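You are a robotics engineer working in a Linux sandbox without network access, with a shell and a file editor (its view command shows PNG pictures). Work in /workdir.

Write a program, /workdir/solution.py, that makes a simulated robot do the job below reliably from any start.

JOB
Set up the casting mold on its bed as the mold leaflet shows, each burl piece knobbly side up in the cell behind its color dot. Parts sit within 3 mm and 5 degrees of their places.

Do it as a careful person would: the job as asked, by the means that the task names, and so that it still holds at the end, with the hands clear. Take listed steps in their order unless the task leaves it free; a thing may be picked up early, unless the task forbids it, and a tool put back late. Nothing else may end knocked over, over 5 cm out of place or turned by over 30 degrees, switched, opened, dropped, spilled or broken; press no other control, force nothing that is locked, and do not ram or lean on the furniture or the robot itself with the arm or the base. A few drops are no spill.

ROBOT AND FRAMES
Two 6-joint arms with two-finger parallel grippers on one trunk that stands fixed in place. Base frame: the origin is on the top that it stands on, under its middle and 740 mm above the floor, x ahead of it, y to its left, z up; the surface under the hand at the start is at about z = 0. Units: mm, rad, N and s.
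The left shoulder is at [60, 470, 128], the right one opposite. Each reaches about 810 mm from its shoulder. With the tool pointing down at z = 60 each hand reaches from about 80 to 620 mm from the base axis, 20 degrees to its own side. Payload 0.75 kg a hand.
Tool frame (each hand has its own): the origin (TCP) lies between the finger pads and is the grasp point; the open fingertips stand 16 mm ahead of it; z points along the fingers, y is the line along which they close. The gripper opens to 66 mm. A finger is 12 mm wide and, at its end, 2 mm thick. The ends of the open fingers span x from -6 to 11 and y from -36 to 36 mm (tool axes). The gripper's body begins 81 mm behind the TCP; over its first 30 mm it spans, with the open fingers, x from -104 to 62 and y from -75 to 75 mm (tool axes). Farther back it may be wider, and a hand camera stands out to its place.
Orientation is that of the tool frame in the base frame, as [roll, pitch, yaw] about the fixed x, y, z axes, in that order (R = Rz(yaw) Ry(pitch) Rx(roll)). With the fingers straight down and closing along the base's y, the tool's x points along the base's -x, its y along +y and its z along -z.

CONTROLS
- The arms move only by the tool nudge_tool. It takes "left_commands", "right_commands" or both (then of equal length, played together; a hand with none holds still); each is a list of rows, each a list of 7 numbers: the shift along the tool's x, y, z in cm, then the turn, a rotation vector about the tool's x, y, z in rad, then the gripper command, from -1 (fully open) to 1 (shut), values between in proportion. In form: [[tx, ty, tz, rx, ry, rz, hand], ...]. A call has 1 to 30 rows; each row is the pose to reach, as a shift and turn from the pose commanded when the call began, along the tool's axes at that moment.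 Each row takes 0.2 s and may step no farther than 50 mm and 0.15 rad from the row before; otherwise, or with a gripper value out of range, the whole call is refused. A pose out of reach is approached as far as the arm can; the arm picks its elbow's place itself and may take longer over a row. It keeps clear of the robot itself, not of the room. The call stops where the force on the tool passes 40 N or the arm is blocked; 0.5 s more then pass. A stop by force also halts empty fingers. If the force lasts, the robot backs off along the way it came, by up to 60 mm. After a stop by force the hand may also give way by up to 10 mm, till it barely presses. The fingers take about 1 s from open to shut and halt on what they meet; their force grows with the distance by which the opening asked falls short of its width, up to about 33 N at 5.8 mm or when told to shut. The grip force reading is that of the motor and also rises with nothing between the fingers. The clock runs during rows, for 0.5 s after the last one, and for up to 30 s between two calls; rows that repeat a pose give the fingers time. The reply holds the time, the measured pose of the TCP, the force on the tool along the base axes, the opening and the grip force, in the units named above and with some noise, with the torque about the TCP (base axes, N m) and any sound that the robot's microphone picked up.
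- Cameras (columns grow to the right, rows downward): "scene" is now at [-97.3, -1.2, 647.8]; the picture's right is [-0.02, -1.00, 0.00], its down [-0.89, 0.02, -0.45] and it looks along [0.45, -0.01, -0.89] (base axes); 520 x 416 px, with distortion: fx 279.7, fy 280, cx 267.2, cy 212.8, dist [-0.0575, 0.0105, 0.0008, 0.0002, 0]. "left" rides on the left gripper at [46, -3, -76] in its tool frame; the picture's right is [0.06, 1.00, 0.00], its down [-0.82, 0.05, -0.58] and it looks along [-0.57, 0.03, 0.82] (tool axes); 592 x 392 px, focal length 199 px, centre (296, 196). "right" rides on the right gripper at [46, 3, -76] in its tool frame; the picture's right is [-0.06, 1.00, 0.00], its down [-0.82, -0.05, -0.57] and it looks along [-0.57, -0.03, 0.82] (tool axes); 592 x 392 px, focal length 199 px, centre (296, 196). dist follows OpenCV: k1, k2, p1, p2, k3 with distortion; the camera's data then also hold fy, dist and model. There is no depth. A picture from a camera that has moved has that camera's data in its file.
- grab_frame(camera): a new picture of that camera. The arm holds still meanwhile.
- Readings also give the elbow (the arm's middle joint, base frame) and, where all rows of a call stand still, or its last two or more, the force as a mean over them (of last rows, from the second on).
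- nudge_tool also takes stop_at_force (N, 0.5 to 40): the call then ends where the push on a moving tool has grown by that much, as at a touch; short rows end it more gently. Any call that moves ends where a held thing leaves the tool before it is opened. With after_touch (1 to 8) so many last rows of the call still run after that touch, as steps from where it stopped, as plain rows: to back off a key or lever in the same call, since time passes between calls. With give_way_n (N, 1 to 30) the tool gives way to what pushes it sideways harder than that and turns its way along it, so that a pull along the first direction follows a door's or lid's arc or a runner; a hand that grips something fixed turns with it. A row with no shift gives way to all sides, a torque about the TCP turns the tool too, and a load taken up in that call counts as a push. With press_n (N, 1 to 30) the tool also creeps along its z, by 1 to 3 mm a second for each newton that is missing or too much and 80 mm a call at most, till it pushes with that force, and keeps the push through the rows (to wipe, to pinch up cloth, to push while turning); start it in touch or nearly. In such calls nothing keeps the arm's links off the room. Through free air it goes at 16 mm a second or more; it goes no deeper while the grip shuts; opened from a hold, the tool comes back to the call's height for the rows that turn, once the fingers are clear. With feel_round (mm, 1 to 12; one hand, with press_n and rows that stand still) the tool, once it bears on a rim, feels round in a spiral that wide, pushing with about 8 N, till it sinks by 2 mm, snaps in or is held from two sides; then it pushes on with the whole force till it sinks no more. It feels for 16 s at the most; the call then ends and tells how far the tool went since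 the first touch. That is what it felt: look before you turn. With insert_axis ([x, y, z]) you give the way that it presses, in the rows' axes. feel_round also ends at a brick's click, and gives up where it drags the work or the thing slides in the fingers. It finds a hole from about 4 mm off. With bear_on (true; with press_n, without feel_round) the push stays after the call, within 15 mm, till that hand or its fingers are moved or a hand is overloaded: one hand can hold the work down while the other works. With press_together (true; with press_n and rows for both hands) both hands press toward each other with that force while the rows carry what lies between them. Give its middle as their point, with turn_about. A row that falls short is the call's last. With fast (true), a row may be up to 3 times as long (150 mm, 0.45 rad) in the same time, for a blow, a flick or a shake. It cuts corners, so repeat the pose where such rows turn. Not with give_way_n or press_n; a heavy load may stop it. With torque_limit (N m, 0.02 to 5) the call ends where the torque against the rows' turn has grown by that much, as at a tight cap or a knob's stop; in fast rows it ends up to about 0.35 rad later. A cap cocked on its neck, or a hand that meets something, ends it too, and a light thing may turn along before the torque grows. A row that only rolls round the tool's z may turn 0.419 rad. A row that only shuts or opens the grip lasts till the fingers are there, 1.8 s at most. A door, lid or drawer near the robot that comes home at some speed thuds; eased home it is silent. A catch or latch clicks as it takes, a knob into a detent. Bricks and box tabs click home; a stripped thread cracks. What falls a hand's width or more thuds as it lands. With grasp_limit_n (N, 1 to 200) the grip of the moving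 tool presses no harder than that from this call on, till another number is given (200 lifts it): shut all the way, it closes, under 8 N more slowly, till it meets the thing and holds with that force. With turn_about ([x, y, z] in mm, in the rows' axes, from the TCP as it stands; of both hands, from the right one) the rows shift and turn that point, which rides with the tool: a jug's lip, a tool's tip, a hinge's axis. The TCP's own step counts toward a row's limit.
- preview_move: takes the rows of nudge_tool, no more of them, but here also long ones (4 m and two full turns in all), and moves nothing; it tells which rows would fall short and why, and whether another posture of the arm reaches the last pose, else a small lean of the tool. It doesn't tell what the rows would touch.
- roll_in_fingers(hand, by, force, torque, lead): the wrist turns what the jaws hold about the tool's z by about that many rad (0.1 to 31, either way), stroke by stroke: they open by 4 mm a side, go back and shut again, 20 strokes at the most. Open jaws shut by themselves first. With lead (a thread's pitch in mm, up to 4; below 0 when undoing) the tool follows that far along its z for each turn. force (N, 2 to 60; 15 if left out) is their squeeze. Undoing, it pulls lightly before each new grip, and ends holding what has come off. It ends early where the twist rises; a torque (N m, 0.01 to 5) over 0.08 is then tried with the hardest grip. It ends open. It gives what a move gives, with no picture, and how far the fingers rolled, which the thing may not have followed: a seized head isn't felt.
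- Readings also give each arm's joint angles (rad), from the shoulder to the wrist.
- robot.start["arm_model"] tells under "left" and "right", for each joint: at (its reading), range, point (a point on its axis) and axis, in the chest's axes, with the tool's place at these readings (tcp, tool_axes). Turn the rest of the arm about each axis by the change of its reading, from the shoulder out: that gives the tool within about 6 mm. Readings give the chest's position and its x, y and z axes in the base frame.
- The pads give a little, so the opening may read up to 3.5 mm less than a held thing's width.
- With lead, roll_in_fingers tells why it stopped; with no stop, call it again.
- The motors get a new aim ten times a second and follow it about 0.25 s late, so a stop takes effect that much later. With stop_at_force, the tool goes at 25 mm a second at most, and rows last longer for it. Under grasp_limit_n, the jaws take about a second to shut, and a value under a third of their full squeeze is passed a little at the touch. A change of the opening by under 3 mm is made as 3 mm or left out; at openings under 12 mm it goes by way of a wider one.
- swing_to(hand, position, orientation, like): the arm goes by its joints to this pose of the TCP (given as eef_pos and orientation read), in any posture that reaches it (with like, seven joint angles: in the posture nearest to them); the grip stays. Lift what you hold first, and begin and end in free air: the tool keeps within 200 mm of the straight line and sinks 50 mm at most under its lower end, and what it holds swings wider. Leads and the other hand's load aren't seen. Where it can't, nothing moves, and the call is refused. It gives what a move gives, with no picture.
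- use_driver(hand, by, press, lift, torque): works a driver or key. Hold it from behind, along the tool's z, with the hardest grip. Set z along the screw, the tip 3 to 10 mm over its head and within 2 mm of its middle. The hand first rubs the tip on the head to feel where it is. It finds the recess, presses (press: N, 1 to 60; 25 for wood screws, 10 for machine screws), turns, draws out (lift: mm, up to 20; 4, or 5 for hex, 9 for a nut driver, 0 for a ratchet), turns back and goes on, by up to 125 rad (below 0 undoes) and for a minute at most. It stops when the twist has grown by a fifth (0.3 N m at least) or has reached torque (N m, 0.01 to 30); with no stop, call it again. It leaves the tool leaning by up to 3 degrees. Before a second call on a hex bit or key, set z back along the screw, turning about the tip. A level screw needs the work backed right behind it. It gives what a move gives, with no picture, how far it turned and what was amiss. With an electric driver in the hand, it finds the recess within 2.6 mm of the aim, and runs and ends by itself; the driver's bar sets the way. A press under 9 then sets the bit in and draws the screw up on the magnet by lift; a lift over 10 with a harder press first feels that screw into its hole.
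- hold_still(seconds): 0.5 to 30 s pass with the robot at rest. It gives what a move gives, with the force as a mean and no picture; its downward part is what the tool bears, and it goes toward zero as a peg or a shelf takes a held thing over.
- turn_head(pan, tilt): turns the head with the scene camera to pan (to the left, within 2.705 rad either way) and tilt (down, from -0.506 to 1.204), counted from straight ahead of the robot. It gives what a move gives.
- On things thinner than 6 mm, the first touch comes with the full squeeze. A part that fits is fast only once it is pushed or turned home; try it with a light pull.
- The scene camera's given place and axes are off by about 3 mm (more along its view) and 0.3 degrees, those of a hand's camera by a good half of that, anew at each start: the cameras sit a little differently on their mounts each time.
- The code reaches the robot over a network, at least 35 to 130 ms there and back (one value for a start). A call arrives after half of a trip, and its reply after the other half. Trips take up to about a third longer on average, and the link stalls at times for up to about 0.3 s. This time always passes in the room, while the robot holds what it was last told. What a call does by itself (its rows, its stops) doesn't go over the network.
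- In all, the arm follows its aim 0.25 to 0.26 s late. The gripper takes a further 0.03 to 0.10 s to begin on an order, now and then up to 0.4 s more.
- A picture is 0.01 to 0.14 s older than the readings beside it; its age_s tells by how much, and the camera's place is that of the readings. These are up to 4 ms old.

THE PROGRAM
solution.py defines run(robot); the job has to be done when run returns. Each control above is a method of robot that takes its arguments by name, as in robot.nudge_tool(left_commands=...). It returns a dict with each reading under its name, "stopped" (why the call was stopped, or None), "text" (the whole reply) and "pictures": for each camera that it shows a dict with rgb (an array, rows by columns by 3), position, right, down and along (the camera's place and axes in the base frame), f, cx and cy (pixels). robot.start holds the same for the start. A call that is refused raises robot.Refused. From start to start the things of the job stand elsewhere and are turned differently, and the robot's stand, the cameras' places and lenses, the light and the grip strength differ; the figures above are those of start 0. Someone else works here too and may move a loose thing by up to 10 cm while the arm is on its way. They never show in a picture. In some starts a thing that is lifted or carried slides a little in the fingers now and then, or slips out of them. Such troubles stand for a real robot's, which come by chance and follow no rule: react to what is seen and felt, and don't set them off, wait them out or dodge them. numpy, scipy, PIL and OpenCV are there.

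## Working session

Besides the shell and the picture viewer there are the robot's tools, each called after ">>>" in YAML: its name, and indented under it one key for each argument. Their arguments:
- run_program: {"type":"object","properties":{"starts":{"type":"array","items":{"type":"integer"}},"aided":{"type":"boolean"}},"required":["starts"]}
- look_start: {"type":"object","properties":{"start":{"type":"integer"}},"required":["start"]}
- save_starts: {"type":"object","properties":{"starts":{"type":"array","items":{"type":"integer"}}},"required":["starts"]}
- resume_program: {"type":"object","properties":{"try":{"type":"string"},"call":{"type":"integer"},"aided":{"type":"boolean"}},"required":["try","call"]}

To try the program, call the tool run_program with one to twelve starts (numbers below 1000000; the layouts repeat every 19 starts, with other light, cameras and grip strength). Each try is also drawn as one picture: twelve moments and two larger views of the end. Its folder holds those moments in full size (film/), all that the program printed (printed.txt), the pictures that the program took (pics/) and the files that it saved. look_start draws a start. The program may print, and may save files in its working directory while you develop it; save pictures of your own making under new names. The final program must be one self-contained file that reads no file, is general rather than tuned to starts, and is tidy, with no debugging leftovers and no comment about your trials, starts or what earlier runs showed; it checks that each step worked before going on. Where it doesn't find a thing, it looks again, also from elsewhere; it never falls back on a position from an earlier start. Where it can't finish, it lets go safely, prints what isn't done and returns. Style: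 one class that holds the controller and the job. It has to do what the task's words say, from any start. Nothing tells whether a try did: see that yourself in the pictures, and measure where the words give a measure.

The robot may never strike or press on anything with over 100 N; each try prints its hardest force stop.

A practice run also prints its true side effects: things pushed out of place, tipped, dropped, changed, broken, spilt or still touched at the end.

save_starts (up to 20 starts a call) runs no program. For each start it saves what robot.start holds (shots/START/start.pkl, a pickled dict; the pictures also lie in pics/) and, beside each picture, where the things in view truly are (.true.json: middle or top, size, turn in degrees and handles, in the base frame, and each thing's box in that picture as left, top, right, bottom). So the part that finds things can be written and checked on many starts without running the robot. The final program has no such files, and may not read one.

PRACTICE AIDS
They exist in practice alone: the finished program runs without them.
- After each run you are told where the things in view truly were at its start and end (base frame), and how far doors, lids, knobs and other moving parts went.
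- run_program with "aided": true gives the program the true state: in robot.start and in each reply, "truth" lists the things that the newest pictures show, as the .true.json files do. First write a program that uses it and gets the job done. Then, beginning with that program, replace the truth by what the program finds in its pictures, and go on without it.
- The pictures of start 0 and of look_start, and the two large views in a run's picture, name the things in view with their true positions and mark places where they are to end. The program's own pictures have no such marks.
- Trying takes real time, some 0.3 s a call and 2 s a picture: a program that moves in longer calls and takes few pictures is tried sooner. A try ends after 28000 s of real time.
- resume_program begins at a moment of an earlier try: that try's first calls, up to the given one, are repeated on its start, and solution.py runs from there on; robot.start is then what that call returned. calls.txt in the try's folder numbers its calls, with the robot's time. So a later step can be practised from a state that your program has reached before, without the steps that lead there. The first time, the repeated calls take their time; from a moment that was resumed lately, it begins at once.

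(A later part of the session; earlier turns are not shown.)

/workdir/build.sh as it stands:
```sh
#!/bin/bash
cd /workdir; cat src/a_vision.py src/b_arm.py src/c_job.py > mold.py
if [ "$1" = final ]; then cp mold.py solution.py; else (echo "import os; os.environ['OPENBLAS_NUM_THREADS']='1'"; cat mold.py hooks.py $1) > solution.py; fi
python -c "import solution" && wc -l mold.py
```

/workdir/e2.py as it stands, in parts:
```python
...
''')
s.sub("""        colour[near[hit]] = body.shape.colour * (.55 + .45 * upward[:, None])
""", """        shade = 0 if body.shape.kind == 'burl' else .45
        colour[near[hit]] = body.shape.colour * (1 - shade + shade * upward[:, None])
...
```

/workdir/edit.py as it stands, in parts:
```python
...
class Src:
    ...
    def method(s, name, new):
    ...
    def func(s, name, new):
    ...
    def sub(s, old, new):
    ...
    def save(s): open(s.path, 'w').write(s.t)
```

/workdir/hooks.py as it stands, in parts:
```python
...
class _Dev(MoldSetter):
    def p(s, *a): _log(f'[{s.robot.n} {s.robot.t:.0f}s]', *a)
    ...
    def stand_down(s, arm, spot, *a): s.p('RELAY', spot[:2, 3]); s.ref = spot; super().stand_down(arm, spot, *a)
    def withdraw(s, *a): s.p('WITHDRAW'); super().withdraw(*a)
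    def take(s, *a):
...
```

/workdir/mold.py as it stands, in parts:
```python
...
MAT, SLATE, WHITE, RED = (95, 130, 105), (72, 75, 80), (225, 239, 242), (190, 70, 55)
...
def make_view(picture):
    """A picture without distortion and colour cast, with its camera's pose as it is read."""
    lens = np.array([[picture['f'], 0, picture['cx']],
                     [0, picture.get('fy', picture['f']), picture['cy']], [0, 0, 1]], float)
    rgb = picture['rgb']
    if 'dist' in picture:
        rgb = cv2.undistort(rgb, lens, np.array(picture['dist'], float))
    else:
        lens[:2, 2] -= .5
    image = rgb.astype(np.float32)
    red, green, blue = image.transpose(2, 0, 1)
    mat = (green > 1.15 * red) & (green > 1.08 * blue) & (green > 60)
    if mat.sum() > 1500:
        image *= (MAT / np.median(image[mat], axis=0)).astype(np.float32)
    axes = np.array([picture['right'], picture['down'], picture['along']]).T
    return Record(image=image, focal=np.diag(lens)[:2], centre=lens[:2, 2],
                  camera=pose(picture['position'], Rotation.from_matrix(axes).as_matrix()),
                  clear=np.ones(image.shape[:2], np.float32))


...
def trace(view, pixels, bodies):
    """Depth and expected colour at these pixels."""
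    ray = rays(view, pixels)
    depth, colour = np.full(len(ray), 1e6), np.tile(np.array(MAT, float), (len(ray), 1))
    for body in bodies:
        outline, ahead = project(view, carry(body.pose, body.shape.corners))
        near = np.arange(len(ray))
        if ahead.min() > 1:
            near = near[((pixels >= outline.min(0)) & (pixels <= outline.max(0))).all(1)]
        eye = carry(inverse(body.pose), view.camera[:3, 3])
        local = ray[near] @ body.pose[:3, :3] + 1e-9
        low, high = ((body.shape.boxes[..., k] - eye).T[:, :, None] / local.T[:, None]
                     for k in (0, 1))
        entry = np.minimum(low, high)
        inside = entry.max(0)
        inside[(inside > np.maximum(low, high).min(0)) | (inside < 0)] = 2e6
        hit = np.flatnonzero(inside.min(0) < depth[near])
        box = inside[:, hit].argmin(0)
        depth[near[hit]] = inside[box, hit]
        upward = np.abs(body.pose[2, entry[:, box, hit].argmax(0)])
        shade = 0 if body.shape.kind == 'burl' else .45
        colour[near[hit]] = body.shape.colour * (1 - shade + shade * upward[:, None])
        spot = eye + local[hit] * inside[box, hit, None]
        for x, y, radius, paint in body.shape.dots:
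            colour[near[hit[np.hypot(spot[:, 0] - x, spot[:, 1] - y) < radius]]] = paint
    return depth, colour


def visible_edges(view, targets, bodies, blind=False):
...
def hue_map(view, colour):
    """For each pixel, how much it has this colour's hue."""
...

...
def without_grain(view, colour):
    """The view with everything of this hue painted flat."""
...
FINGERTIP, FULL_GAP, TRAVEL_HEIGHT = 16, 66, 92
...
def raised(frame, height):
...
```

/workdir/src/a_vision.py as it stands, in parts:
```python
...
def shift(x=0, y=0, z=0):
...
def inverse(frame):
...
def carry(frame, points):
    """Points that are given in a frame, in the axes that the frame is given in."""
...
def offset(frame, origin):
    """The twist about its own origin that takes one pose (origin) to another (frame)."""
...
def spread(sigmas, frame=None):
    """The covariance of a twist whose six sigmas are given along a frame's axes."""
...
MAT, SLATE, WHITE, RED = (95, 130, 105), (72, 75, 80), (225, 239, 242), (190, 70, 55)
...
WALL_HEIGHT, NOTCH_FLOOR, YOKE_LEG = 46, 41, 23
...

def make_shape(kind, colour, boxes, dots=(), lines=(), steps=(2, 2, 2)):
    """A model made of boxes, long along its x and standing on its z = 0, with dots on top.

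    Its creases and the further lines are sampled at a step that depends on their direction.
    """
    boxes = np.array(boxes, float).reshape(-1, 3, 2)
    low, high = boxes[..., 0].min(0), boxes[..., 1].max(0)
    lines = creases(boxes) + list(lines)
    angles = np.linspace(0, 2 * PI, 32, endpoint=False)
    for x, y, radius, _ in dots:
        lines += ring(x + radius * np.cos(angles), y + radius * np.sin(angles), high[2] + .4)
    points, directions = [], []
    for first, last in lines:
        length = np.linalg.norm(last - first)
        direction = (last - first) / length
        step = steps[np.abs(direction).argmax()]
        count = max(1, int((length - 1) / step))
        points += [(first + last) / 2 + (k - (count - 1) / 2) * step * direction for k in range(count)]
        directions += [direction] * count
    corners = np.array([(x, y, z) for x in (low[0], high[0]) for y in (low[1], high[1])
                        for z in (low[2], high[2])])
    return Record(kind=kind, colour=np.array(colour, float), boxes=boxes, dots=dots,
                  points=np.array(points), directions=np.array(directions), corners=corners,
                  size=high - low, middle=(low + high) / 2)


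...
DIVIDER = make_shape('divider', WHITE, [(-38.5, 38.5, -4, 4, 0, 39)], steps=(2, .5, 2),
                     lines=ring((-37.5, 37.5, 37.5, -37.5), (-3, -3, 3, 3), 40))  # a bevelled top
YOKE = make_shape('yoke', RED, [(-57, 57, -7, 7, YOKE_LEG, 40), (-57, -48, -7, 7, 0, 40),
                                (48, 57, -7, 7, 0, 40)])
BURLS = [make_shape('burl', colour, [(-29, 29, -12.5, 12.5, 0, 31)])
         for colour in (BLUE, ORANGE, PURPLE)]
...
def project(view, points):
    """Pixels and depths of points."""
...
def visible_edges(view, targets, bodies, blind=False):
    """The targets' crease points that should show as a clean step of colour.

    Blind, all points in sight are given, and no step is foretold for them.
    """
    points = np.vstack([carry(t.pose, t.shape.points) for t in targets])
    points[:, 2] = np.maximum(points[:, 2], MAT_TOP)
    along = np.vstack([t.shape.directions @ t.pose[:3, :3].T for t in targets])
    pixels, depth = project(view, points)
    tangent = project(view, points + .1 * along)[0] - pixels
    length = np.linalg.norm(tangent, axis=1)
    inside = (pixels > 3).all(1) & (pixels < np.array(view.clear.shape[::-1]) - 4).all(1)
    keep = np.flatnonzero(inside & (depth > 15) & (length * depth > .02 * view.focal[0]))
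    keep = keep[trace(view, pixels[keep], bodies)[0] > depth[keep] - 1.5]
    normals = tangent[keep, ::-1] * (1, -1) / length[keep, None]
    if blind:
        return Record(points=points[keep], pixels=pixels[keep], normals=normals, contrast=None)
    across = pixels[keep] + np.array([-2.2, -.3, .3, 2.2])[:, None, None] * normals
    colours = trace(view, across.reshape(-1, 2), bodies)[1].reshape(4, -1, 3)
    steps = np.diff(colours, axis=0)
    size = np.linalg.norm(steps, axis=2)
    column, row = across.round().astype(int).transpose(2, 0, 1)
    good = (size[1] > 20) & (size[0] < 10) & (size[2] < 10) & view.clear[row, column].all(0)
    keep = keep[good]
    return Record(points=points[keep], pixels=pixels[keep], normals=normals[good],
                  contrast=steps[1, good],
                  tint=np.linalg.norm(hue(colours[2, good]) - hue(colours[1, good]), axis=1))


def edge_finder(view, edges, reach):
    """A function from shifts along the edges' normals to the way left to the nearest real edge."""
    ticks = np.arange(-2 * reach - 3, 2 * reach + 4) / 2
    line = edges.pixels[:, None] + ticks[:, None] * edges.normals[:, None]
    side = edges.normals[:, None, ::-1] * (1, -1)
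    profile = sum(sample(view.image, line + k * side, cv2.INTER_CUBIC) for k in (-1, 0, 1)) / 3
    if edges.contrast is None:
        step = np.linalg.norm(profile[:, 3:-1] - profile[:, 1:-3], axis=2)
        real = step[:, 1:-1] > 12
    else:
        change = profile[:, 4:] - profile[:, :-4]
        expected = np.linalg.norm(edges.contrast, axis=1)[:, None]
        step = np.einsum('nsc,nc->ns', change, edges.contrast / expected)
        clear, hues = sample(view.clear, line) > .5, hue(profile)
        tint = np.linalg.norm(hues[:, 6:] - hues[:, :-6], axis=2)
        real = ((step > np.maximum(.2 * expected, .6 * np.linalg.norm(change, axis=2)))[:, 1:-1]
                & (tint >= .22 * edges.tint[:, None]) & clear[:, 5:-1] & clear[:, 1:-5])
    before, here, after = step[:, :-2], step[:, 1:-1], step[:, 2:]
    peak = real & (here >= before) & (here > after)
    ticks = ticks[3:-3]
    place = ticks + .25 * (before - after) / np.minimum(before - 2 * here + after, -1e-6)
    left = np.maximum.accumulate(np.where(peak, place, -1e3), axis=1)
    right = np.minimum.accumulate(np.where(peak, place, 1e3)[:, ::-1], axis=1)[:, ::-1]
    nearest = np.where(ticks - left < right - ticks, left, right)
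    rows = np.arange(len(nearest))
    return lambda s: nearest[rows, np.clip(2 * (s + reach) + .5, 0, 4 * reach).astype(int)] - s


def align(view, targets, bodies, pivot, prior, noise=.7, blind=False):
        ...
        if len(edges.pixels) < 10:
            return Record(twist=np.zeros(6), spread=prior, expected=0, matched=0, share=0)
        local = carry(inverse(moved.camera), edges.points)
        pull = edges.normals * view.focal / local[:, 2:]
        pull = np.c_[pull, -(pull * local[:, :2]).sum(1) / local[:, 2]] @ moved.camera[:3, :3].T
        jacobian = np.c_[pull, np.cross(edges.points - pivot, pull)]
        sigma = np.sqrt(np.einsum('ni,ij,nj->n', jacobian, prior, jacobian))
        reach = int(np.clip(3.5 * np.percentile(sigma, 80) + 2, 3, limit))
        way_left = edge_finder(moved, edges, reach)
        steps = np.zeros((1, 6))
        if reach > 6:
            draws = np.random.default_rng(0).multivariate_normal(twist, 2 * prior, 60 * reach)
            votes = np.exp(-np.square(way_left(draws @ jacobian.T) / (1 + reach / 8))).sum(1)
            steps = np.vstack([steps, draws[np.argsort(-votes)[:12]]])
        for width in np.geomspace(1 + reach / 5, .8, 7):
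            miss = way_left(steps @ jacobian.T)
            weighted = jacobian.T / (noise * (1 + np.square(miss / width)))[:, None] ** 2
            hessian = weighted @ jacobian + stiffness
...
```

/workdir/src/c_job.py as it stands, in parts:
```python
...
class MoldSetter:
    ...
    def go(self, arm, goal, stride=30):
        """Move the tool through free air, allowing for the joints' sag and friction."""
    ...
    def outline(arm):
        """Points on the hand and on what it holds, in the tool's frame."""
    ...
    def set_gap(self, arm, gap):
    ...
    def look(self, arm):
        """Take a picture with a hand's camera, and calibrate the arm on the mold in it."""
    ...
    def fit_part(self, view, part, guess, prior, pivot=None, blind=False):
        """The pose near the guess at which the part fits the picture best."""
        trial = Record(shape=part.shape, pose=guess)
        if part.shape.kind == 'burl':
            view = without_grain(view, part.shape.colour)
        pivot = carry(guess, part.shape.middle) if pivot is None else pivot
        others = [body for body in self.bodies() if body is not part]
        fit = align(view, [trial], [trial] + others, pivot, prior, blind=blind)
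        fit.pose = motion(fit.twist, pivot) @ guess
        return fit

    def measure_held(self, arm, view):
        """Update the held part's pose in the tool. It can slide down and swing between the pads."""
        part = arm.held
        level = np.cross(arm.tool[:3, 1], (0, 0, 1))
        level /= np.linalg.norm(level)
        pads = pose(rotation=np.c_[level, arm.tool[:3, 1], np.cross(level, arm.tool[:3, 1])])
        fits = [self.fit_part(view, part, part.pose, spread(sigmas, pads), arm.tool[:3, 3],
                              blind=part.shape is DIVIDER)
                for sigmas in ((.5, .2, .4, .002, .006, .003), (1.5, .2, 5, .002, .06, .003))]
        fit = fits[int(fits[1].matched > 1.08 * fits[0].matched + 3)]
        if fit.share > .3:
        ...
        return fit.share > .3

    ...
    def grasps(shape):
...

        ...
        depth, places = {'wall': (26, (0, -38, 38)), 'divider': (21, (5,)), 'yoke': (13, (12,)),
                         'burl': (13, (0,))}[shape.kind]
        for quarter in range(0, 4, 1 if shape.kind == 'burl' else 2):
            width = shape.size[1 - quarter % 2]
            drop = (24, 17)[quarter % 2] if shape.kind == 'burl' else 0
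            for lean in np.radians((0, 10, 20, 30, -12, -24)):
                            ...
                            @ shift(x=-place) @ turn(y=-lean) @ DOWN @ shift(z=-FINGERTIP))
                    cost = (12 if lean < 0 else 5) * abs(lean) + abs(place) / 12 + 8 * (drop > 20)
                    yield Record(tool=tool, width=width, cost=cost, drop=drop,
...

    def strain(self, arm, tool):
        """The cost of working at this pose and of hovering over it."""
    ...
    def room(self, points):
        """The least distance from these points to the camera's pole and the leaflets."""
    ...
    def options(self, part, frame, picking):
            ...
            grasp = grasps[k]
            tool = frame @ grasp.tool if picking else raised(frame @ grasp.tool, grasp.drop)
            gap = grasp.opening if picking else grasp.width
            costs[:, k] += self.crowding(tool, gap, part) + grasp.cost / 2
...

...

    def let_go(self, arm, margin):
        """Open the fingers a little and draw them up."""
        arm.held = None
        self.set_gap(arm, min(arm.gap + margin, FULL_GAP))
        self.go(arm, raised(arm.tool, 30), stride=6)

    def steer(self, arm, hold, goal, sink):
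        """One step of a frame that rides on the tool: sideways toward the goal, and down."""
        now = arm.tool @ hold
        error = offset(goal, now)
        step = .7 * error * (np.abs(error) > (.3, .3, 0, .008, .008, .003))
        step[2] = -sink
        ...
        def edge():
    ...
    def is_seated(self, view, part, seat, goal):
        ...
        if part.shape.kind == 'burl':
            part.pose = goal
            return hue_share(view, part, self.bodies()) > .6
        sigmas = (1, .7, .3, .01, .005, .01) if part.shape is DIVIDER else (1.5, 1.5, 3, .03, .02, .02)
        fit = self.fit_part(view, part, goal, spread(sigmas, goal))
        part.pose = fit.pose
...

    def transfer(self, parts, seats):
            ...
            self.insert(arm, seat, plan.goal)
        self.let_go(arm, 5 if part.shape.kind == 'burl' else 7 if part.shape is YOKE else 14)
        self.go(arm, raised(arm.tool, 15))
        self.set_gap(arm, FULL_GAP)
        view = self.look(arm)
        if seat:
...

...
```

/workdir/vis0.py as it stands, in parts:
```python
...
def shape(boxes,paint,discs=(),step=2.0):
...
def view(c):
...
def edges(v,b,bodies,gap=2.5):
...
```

View /workdir/tmp/z1.png

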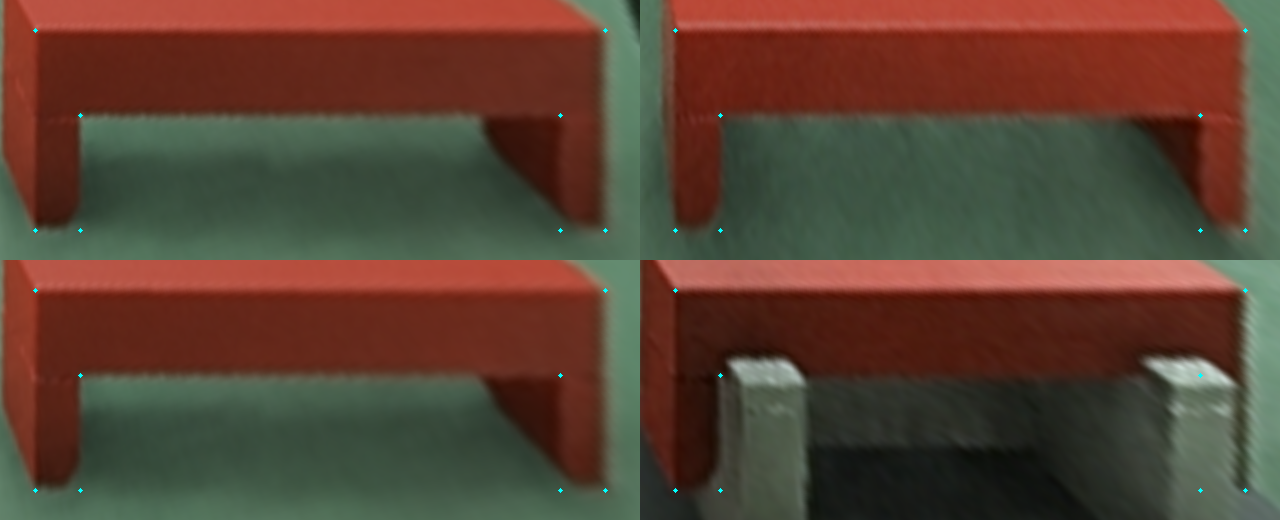

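```bash
cd /workdir && cat > e5.py <<'E'
from edit import Src
s = Src('src/a_vision.py')
s.sub("lines=(), steps=(2, 2, 2)):", "lines=(), steps=(2, 2, 2), rough=0):")
s.sub("""    Its creases and the further lines are sampled at a step that depends on their direction.
""", """    Its creases and the further lines are sampled at a step that depends on their direction.
    Its top may be rough by so many mm.
""")
s.sub("""    return Record(kind=kind, colour=np.array(colour, float), boxes=boxes, dots=dots,
                  points=np.array(points), directions=np.array(directions), corners=corners,
                  size=high - low, middle=(low + high) / 2)""",
"""    points = np.array(points)
    return Record(kind=kind, colour=np.array(colour, float), boxes=boxes, dots=dots,
                  points=points, directions=np.array(directions), corners=corners,
                  slack=rough * (points[:, 2] > high[2] - 3), size=high - low, middle=(low + high) / 2)""")
s.sub("""YOKE = make_shape('yoke', RED, [(-57, 57, -7, 7, YOKE_LEG, 40), (-57, -48, -7, 7, 0, 40),
                                (48, 57, -7, 7, 0, 40)])""",
"""YOKE = make_shape('yoke', RED, [(-57, 57, -6.8, 6.8, YOKE_LEG, 40), (-57, -48, -6.8, 6.8, 0, 40),
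                                (48, 57, -6.8, 6.8, 0, 40)], steps=(2, 1, 2))""")
s.sub("[(-29, 29, -12.5, 12.5, 0, 31)])", "[(-29, 29, -12.5, 12.5, 0, 31)], rough=1)")
s.sub("""    pixels, depth = project(view, points)
    tangent""", """    pixels, depth = project(view, points)
    blur = np.hypot(1, np.hstack([t.shape.slack for t in targets]) * view.focal[0] / depth)
    tangent""")
s.sub("normals=normals, contrast=None)", "normals=normals, blur=blur[keep],\n                      contrast=None)")
s.sub("""normals=normals[good],
                  contrast""", """normals=normals[good], blur=blur[keep],
                  contrast""")
s.sub('''    """A function from shifts along the edges' normals to the way left to the nearest real edge."""''',
'''    """A function from shifts along the edges' normals to the way left to the nearest real edge.

    Both are counted in units of the edges' blur.
    """''')
s.sub("""    return lambda s: nearest[rows, np.clip(2 * (s + reach) + .5, 0, 4 * reach).astype(int)] - s
""", """
    def way_left(shifts):
        columns = np.clip(2 * (shifts * edges.blur + reach) + .5, 0, 4 * reach).astype(int)
        return nearest[rows, columns] / edges.blur - shifts
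    return way_left
""")
s.sub("""        way_left = edge_finder(moved, edges, reach)
""", """        way_left = edge_finder(moved, edges, reach + int(2 * edges.blur.max() - 2))
        jacobian /= edges.blur[:, None]
""")
s.save()
s = Src('src/c_job.py')
s.sub("'burl': (13, (0,))", "'burl': (12, (0,))")
s.sub("drop = (24, 17)[quarter % 2]", "drop = (23, 3)[quarter % 2]")
s.sub("""raised(frame @ grasp.tool, grasp.drop)
""", """raised(frame @ grasp.tool, 18 * (grasp.drop > 0) + grasp.drop)
""")
s.sub("8 * (drop > 20)", "200 * (drop > 20)")
s.sub("""        self.let_go(arm, 5 if part.shape.kind == 'burl' else 7 if part.shape is YOKE else 14)
        self.go(arm, raised(arm.tool, 15))
        self.set_gap(arm, FULL_GAP)
""", """        self.let_go(arm, 3.3 if part.shape.kind == 'burl' else 7 if part.shape is YOKE else 14)
        self.go(arm, raised(arm.tool, 15))
        self.set_gap(arm, FULL_GAP)
        if part.shape.kind != 'burl':
            sides = [arm.tool @ shift(y=y) for y in (-40, 40)]
            self.go(arm, raised(max(sides, key=lambda tool: min(self.room(carry(tool, self.outline(arm))), 40)
                                    - self.strain(arm, tool)), 15))
""")
s.sub("""        sigmas = (1, .7, .3, .01, .005, .01) if part.shape is DIVIDER else (1.5, 1.5, 3, .03, .02, .02)
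""", """        sigmas = (1, .7, 1.5, .01, .005, .01) if part.shape is DIVIDER else (1.5, 1.5, 3, .03, .02, .02)
""")
s.sub("""            part.pose = goal
            return hue_share""", """            part.pose = self.fit_part(view, part, goal, spread((2, 2, .1, .002, .002, .04))).pose
            return hue_share""")
s.method('let_go', '''
    def let_go(self, arm, margin):
        """Open the fingers a little and draw them straight up."""
        arm.held = None
        self.set_gap(arm, min(arm.gap + margin, FULL_GAP))
        track = arm.tool
        for _ in range(12):
            if arm.tool[2, 3] < track[2, 3] + 16:
                self.steer(arm, np.eye(4), track, -4)
        self.go(arm, raised(arm.tool, 14), stride=6)
''')
s.save()
s = Src('hooks.py')
s.sub("    def withdraw(s, *a):", """    def set_gap(s, arm, gap):
        super().set_gap(arm, gap)
        if 58 < gap < 63 and _os.environ.get('NOPIC') is None:
            v = s.look(arm); old = [q.part.pose for q in s.seats[:2]]
            if all(q.part for q in s.seats[:2]):
                s.p('WALLS', *[offset(inverse(q.pose) @ s.fit_part(v, q.part, q.part.pose, spread((.3, 1.5, .3, .04, .001, .002), q.pose)).pose @ shift(z=46), shift(z=46))[[1, 3]] * (1, 57.3) for q in s.seats[:2]])
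    def let_go(s, arm, *a): s.tgoal = arm.tool; super().let_go(arm, *a)
    def withdraw(s, *a):""")
s.sub("; old = [q.part.pose for q in s.seats[:2]]", "")
s.save()
E
python e5.py && ./build.sh && python t23.py burl 017_start4 017_start5 017_start1 | cut -c1-140;  python t23.py yoke 017_start1 017_start4| cut -c1-140 | head -8
```

```text
1304 mold.py
017 496 6 52,31/56  0.2 -0.2 -0.0 | 11,32/77  0.1  0.5  0.7 | 25,26/55 -1.5  4.5  1.0 | X22,26/75 -1.0  5.5  0.8
017 506 6 47,47/82  0.2 -0.2 -0.0 | 13,44/82 -0.2  1.4  1.2 | 11,27/80  0.3  2.3 -1.1 | 44,48/83  1.3  3.1 -0.7
017 548 7 50,51/84 -0.5 -0.1  0.1 | 26,52/83 -0.6  0.1 -0.0 | 12,44/83 -1.2  0.9  2.2 | 0,42/80 -2.3  3.8 -0.4
017 555 7 27,36/77 -0.5  1.5  0.1 | 27,36/82 -0.7  1.6  0.5 | 1,26/85  2.5 -1.4 -0.9 | X3,22/79  1.2  8.5  1.5
017 596 8 67,63/75 -0.2  0.1  0.0 | 41,61/74 -0.8 -0.0  0.4 | 36,55/72  1.0  2.5 -1.6 | 34,60/74 -0.1  0.9 -0.2
017 603 8 63,65/82 -0.2  0.0  0.0 | 35,63/83  0.5  0.5 -1.2 | 40,57/82 -0.2  1.1  0.7 | 31,65/82 -0.2  0.7 -1.2
017 537 6 33,32/76 -0.1 -0.4  0.0 | 14,24/73 -0.5  0.9  2.1 | 13,29/75  0.1 -0.8 -0.7 | 7,22/66  1.3  2.0 -2.3
017 550 6 42,44/78 -0.1 -0.3  0.0 | 21,27/78 -0.1  1.9 -1.1 | 1,26/83  2.3 -1.4 -3.8 | 13,27/82  0.3  1.2 -0.7
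017 591 7 37,38/76 -0.4  0.3  0.0 | 12,37/78 -0.8  1.1  0.5 | 2,27/72  2.7  4.8 -3.4 | 12,37/74 -0.9  1.5  1.7
017 596 7 45,55/80 -0.3  1.2  0.0 | 8,38/67  1.7  3.7 -2.7 | 3,28/81  1.6 -1.3 -1.5 | 14,33/76 -0.8  0.7  1.1
017 634 8 52,51/77 -0.7  0.0  0.1 | 28,29/73  0.6  5.1 -0.2 | 27,25/64  2.6  5.3 -5.2 | 26,28/68  1.6  5.0 -3.3
017 640 8 37,38/70 -0.6 -0.1  0.0 | 26,42/76 -1.3  1.0  2.0 | 22,30/60 -1.9  1.7  2.8 | 30,33/78  2.3  3.8 -3.5
017 505 6 51,52/85 -0.0 -0.2 -0.0 | 35,37/82  2.6  4.4 -1.6 | 29,43/80 -0.8  0.2  1.9 | 31,49/82  0.7 -0.5 -1.6
017 511 6 58,60/83  0.0  0.0 -0.0 | 27,45/65 -0.4 -0.6  1.5 | 32,37/68  4.7  7.4 -5.6 | 33,42/61  1.5 -0.3 -2.3
017 548 7 40,40/77  0.0  0.3 -0.0 | 17,36/75  0.2  1.1 -2.0 | 14,30/76 -0.7  1.0  1.2 | 13,36/73  0.1  0.8 -0.4
017 552 7 37,44/80  0.0  0.7 -0.0 | 13,41/73  0.6 -0.1 -2.2 | 33,39/77  1.2  1.5 -2.5 | 40,41/80  1.5  3.1 -0.1
017 589 8 38,39/78 -0.0  0.0  0.0 | 15,25/61  0.2  0.1 -0.5 | 20,28/82  1.7 -1.2 -2.6 | X16,19/75  2.2  4.8 -2.4
017 594 8 44,39/63 -0.0 -0.2  0.0 | 26,11/67 -2.9  4.8  3.7 | 8,23/73  1.5 -0.4 -4.9 | 13,33/77  0.2 -0.5 -0.5
017 635 9 64,69/118  0.7  0.4  0.0 | 31,69/118 -0.8 -0.1 -0.3 | 55,70/117 -0.8 -0.3 -0.3 | 43,71/118 -0.8 -0.2 -0.3
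017 642 9 64,64/114  0.8  0.3 -0.1 | 24,65/105  1.0  0.9 -0.4 | 38,38/77 -0.4  7.4 -0.3 | 47,63/112  1.1  0.8 -0.5
017 713 9 40,53/118  1.7  3.7 -3.0 | 33,62/116  1.7  2.0 -0.1 | 24,53/118  1.8  3.7 -3.2 | 25,62/115  1.7  2.0 -0.1
017 719 9 41,55/117  1.7  3.6 -2.6 | 32,53/105  1.7  2.2 -0.1 | 49,42/94  1.8  6.4 -0.1 | 32,53/104  3.7  4.3 -1.8
017 725 9 38,52/119  1.7  3.4 -2.7 | 29,61/116  1.6  2.0 -0.1 | 37,62/117  1.6  2.0 -0.1 | 43,60/116  1.6  2.0 -0.1
017 739 9 39,52/116  1.7  3.3 -2.2 | 44,62/113  1.7  2.1 -0.1 | 25,62/113  1.7  2.1 -0.1 | 38,62/113  1.7  2.1 -0.1
017 745 9 39,54/119  1.7  3.3 -2.6 | 22,41/95  2.6  3.8 -2.6 | 51,62/116  1.6  1.8 -0.1 | 42,62/116  1.6  1.8 -0.1
017 752 9 42,57/119  1.7  2.8 -1.9 | 42,55/105  1.6  1.8 -0.1 | 44,51/101  1.7  1.8 -0.1 | 41,52/102  1.6  1.8 -0.1
```

```bash
cd /workdir && cat > e6.py <<'E'
from edit import Src
s = Src('src/a_vision.py')
s.func('without_grain', '''
def stencil(view, shape):
    """The view with this shape's hue painted flat, and all else as bare mat."""
    cover = cv2.GaussianBlur(cv2.medianBlur(hue_map(view, shape.colour), 3), (0, 0), .6)
    image = np.float32(MAT + cover[..., None] * (shape.colour - MAT))
    return Record(**{**vars(view), 'image': image, 'only': shape, 'clear': np.maximum(view.clear, 1)})
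''')
s.sub("""        shade = 0 if body.shape.kind == 'burl' else .45
        colour[near[hit]] = body.shape.colour * (1 - shade + shade * upward[:, None])
""", """        colour[near[hit]] = body.shape.colour * (.55 + .45 * upward[:, None])
""")
s.sub("""radius]]] = paint
""", """radius]]] = paint
        if view.only:
            colour[near[hit]] = body.shape.colour if body.shape is view.only else MAT
""")
s.sub("clear=np.ones(image.shape[:2], np.float32))", "clear=np.ones(image.shape[:2], np.float32), only=None)")
s.sub(", 'clear': np.maximum(view.clear, 1)})", "})")
s.save()
s = Src('src/c_job.py')
s.sub("without_grain(view, part.shape.colour)", "stencil(view, part.shape)")
s.sub("""        part = arm.held
        level = np.cross""", """        part = arm.held
        view = Record(**{**vars(view), 'clear': np.ones_like(view.clear)})
        level = np.cross""")
s.save()
E
python e6.py && ./build.sh && python t23.py burl 017_start4 017_start5 017_start1 | cut -c1-140;  python t23.py yoke 017_start1 017_start4| cut -c1-140 | head -5; python t23.py wall 017_start1| cut -c1-140; sed -i 's/blind=part.shape is DIVIDER/blind=part.shape in (DIVIDER, YOKE)/' mold.py; sed -i 's/blind=part.shape in (DIVIDER, YOKE)/blind=part.shape.kind in ("divider", "yoke")/' mold.py;  python t23.py yoke 017_start1 017_start4| cut -c1-140 | head -5
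```

```text
1307 mold.py
017 496 6 73,74/110 -0.0 -0.3  0.0 | 18,74/110 -0.3  0.5  0.8 | 55,64/110 -0.9  0.9  1.0 | 55,72/110 -0.5  0.6  0.8
017 506 6 74,74/110  0.3 -0.5 -0.0 | 18,70/110 -0.3  0.8  1.2 | 19,74/110  0.3  0.4 -1.1 | 61,74/110  0.6 -0.2 -0.6
017 548 7 75,75/110 -0.4 -0.6  0.0 | 56,75/110 -0.5 -0.9 -0.0 | 15,65/110 -1.2  0.1  2.3 | 4,58/110 -2.2  2.8 -0.5
017 555 7 61,63/110 -0.3 -0.5  0.0 | 46,63/110 -0.8 -0.2  0.5 | 4,49/110  2.5  2.5 -0.9 | 4,40/110  0.7 -0.2  1.5
017 596 8 68,74/110  0.1  0.2 -0.0 | 41,72/110 -0.9 -1.2  0.4 | 36,77/110  1.1  0.8 -1.6 | 24,74/110  0.2  0.9 -0.2
017 603 8 75,82/110 -0.1  0.1 -0.0 | 43,80/110  0.5 -0.1 -1.2 | 45,79/110 -0.2 -0.1  0.7 | 26,85/110 -0.2 -0.8 -1.2
017 537 6 72,73/110  0.1 -0.2  0.0 | 19,73/110 -0.4 -0.6  2.1 | 43,69/110  0.4  0.5 -0.7 | 34,64/110  1.0  0.6 -2.2
017 550 6 71,71/110 -0.2 -0.5  0.0 | 42,67/110 -0.1 -0.6 -1.1 | 8,53/110  2.0  0.6 -3.8 | 42,67/110  0.3 -0.2 -0.6
017 591 7 71,72/110 -0.3 -0.1  0.0 | 22,70/110 -0.8 -0.1  0.6 | 6,57/110  2.5  3.5 -3.4 | 21,69/110 -0.9  0.2  1.8
017 596 7 69,77/110 -0.3 -0.3  0.0 | 58,67/110  1.2  1.3 -2.7 | 5,65/110  1.0  1.4 -1.4 | 37,77/110 -0.7 -0.5  1.0
017 634 8 67,69/110 -0.3 -0.2  0.0 | 42,62/110  0.5  0.9 -0.2 | 45,58/110  1.9  0.4 -5.1 | 45,68/110  1.0  0.5 -3.2
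017 640 8 72,75/110 -0.8 -0.3  0.1 | 32,72/110 -1.3 -0.4  2.0 | 24,72/110 -1.8 -0.2  2.8 | 43,48/110  2.2  3.8 -3.5
017 505 6 64,106/138  0.0  1.1 -0.0 | 29,46/110  2.4 -2.5 -1.6 | 21,64/110 -0.9  0.0  1.9 | 28,60/110  0.7 -0.4 -1.6
017 511 6 53,88/115  0.1  1.6 -0.0 | 23,59/110 -0.3  1.0  1.5 | X20,28/110  4.7  7.5 -5.7 | 26,53/110  1.6  0.5 -2.3
017 548 7 67,67/110 -0.0 -0.1 -0.0 | 29,64/110  0.3 -0.3 -1.9 | 34,62/110 -0.8  0.4  1.2 | 23,67/110  0.0 -0.4 -0.4
017 552 7 66,70/110  0.3 -0.2 -0.0 | 24,66/110  0.6 -0.4 -2.2 | 52,65/110  0.9 -0.6 -2.4 | 57,63/110  1.5  2.7 -0.1
017 589 8 73,73/110 -0.1 -0.3  0.0 | 51,69/110  0.6  0.4 -0.5 | 56,65/110  1.6  1.2 -2.6 | 46,64/110  1.7  1.3 -2.4
017 594 8 73,76/110  0.0 -0.3  0.0 | 51,53/110 -3.0  4.7  3.7 | 42,59/110  1.7  0.5 -4.9 | 22,74/110  0.2 -0.6 -0.5
017 635 9 73,74/148  0.8  0.4 -0.0 | 37,75/148 -0.7 -0.0 -0.4 | 62,74/148 -0.8 -0.1 -0.4 | 52,75/148 -0.7 -0.1 -0.4
017 642 9 84,90/147  0.8  0.2 -0.1 | 37,76/124  1.0  0.8 -0.5 | 48,52/98 -0.4  7.4 -0.3 | 57,76/132  1.2  0.7 -0.6
017 713 9 44,58/148  1.7  3.5 -2.7 | 38,66/145  1.7  2.0 -0.1 | 29,56/147  1.8  3.8 -3.3 | 28,65/144  1.7  2.0 -0.1
017 719 9 50,65/147  1.7  3.1 -1.9 | 40,69/138  1.6  2.2 -0.1 | 52,48/114  1.8  6.4 -0.1 | 31,57/122  3.4  3.8 -1.3
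017 725 9 42,55/148  1.7  3.3 -2.6 | 32,65/145  1.6  2.0 -0.1 | 39,65/146  1.6  2.0 -0.1 | 46,63/145  1.6  2.0 -0.1
017 58 0 157,157/169  0.4 -0.4 -0.0 | 77,156/171  0.5 -0.5 -0.1 | 108,157/170  0.5 -0.5 -0.1 | 82,156/168  0.5 -0.5 -0.1
017 65 0 159,158/169  0.4 -0.3  0.0 | 77,157/169  0.4 -0.4 -0.0 | 66,154/167  0.4 -0.4 -0.0 | 116,159/170  0.4 -0.4 -0.0
017 132 1 110,139/194 -1.3 -2.9  0.5 | 55,138/193 -1.3 -2.9  0.6 | 54,136/192 -1.3 -2.8  0.6 | 62,137/194 -1.3 -2.9  0.6
017 140 1 125,151/194 -0.8 -3.6  0.2 | 79,151/195 -0.8 -3.6  0.2 | 49,151/195 -0.8 -3.6  0.2 | 59,150/195 -0.8 -3.6  0.2
017 635 9 140,143/148 -0.5 -0.2 -0.1 | 87,140/148 -0.5 -0.2 -0.1 | 105,143/148 -0.5  0.1 -0.7 | 106,143/148 -0.5  0.1 -0.7
017 642 9 141,142/148 -0.5 -0.3 -0.0 | 88,142/148 -0.5  0.1 -0.7 | 89,140/148 -0.5 -0.2 -0.1 | 111,142/148 -0.5  0.1 -0.7
017 713 9 134,136/148  0.8  0.7  1.0 | 104,138/148  2.1  2.5 -0.7 | 83,138/148  2.1  2.5 -0.7 | 82,136/148  2.1  2.5 -0.7
017 719 9 132,136/148  0.8  0.8  1.0 | 122,136/148  2.1  2.5 -0.7 | 107,136/148  2.1  2.5 -0.7 | 94,129/148  0.7  2.3  1.2
017 725 9 133,135/148  0.8  0.6  1.0 | 115,136/148  1.5  1.7  0.0 | 88,134/148  2.2  2.6 -0.9 | 89,136/148  1.6  1.7  0.0
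```

```bash
cd /workdir && ls && wc -l src/* hooks.py && cat build.sh
```

```text
__pycache__
ba.py
build.sh
crop.py
dev0.py
e1.py
e2.py
e3.py
e4.py
e5.py
e6.py
edit.py
hooks.py
keep
kin0.py
mold.py
mont.py
pics
plot.py
replay.py
res.sh
runs
seg.sh
shots
slides.py
solution.py
src
start0
sumry.sh
t1.py
t10.py
t11.py
t12.py
t13.py
t14.py
t15.py
t16.py
t17.py
t18.py
t19.py
t2.py
t20.py
t21.py
t22.py
t23.py
t24.py
t25.py
t3.py
t4.py
t5.py
t6.py
t7.py
t8.py
t9.py
tmp
vis0.py
zoom.py
  477 src/a_vision.py
   88 src/b_arm.py
  742 src/c_job.py
   99 hooks.py
 1406 total
#!/bin/bash
cd /workdir; cat src/a_vision.py src/b_arm.py src/c_job.py > mold.py
if [ "$1" = final ]; then cp mold.py solution.py; else (echo "import os; os.environ['OPENBLAS_NUM_THREADS']='1'"; cat mold.py hooks.py $1) > solution.py; fi
python -c "import solution" && wc -l mold.py
```

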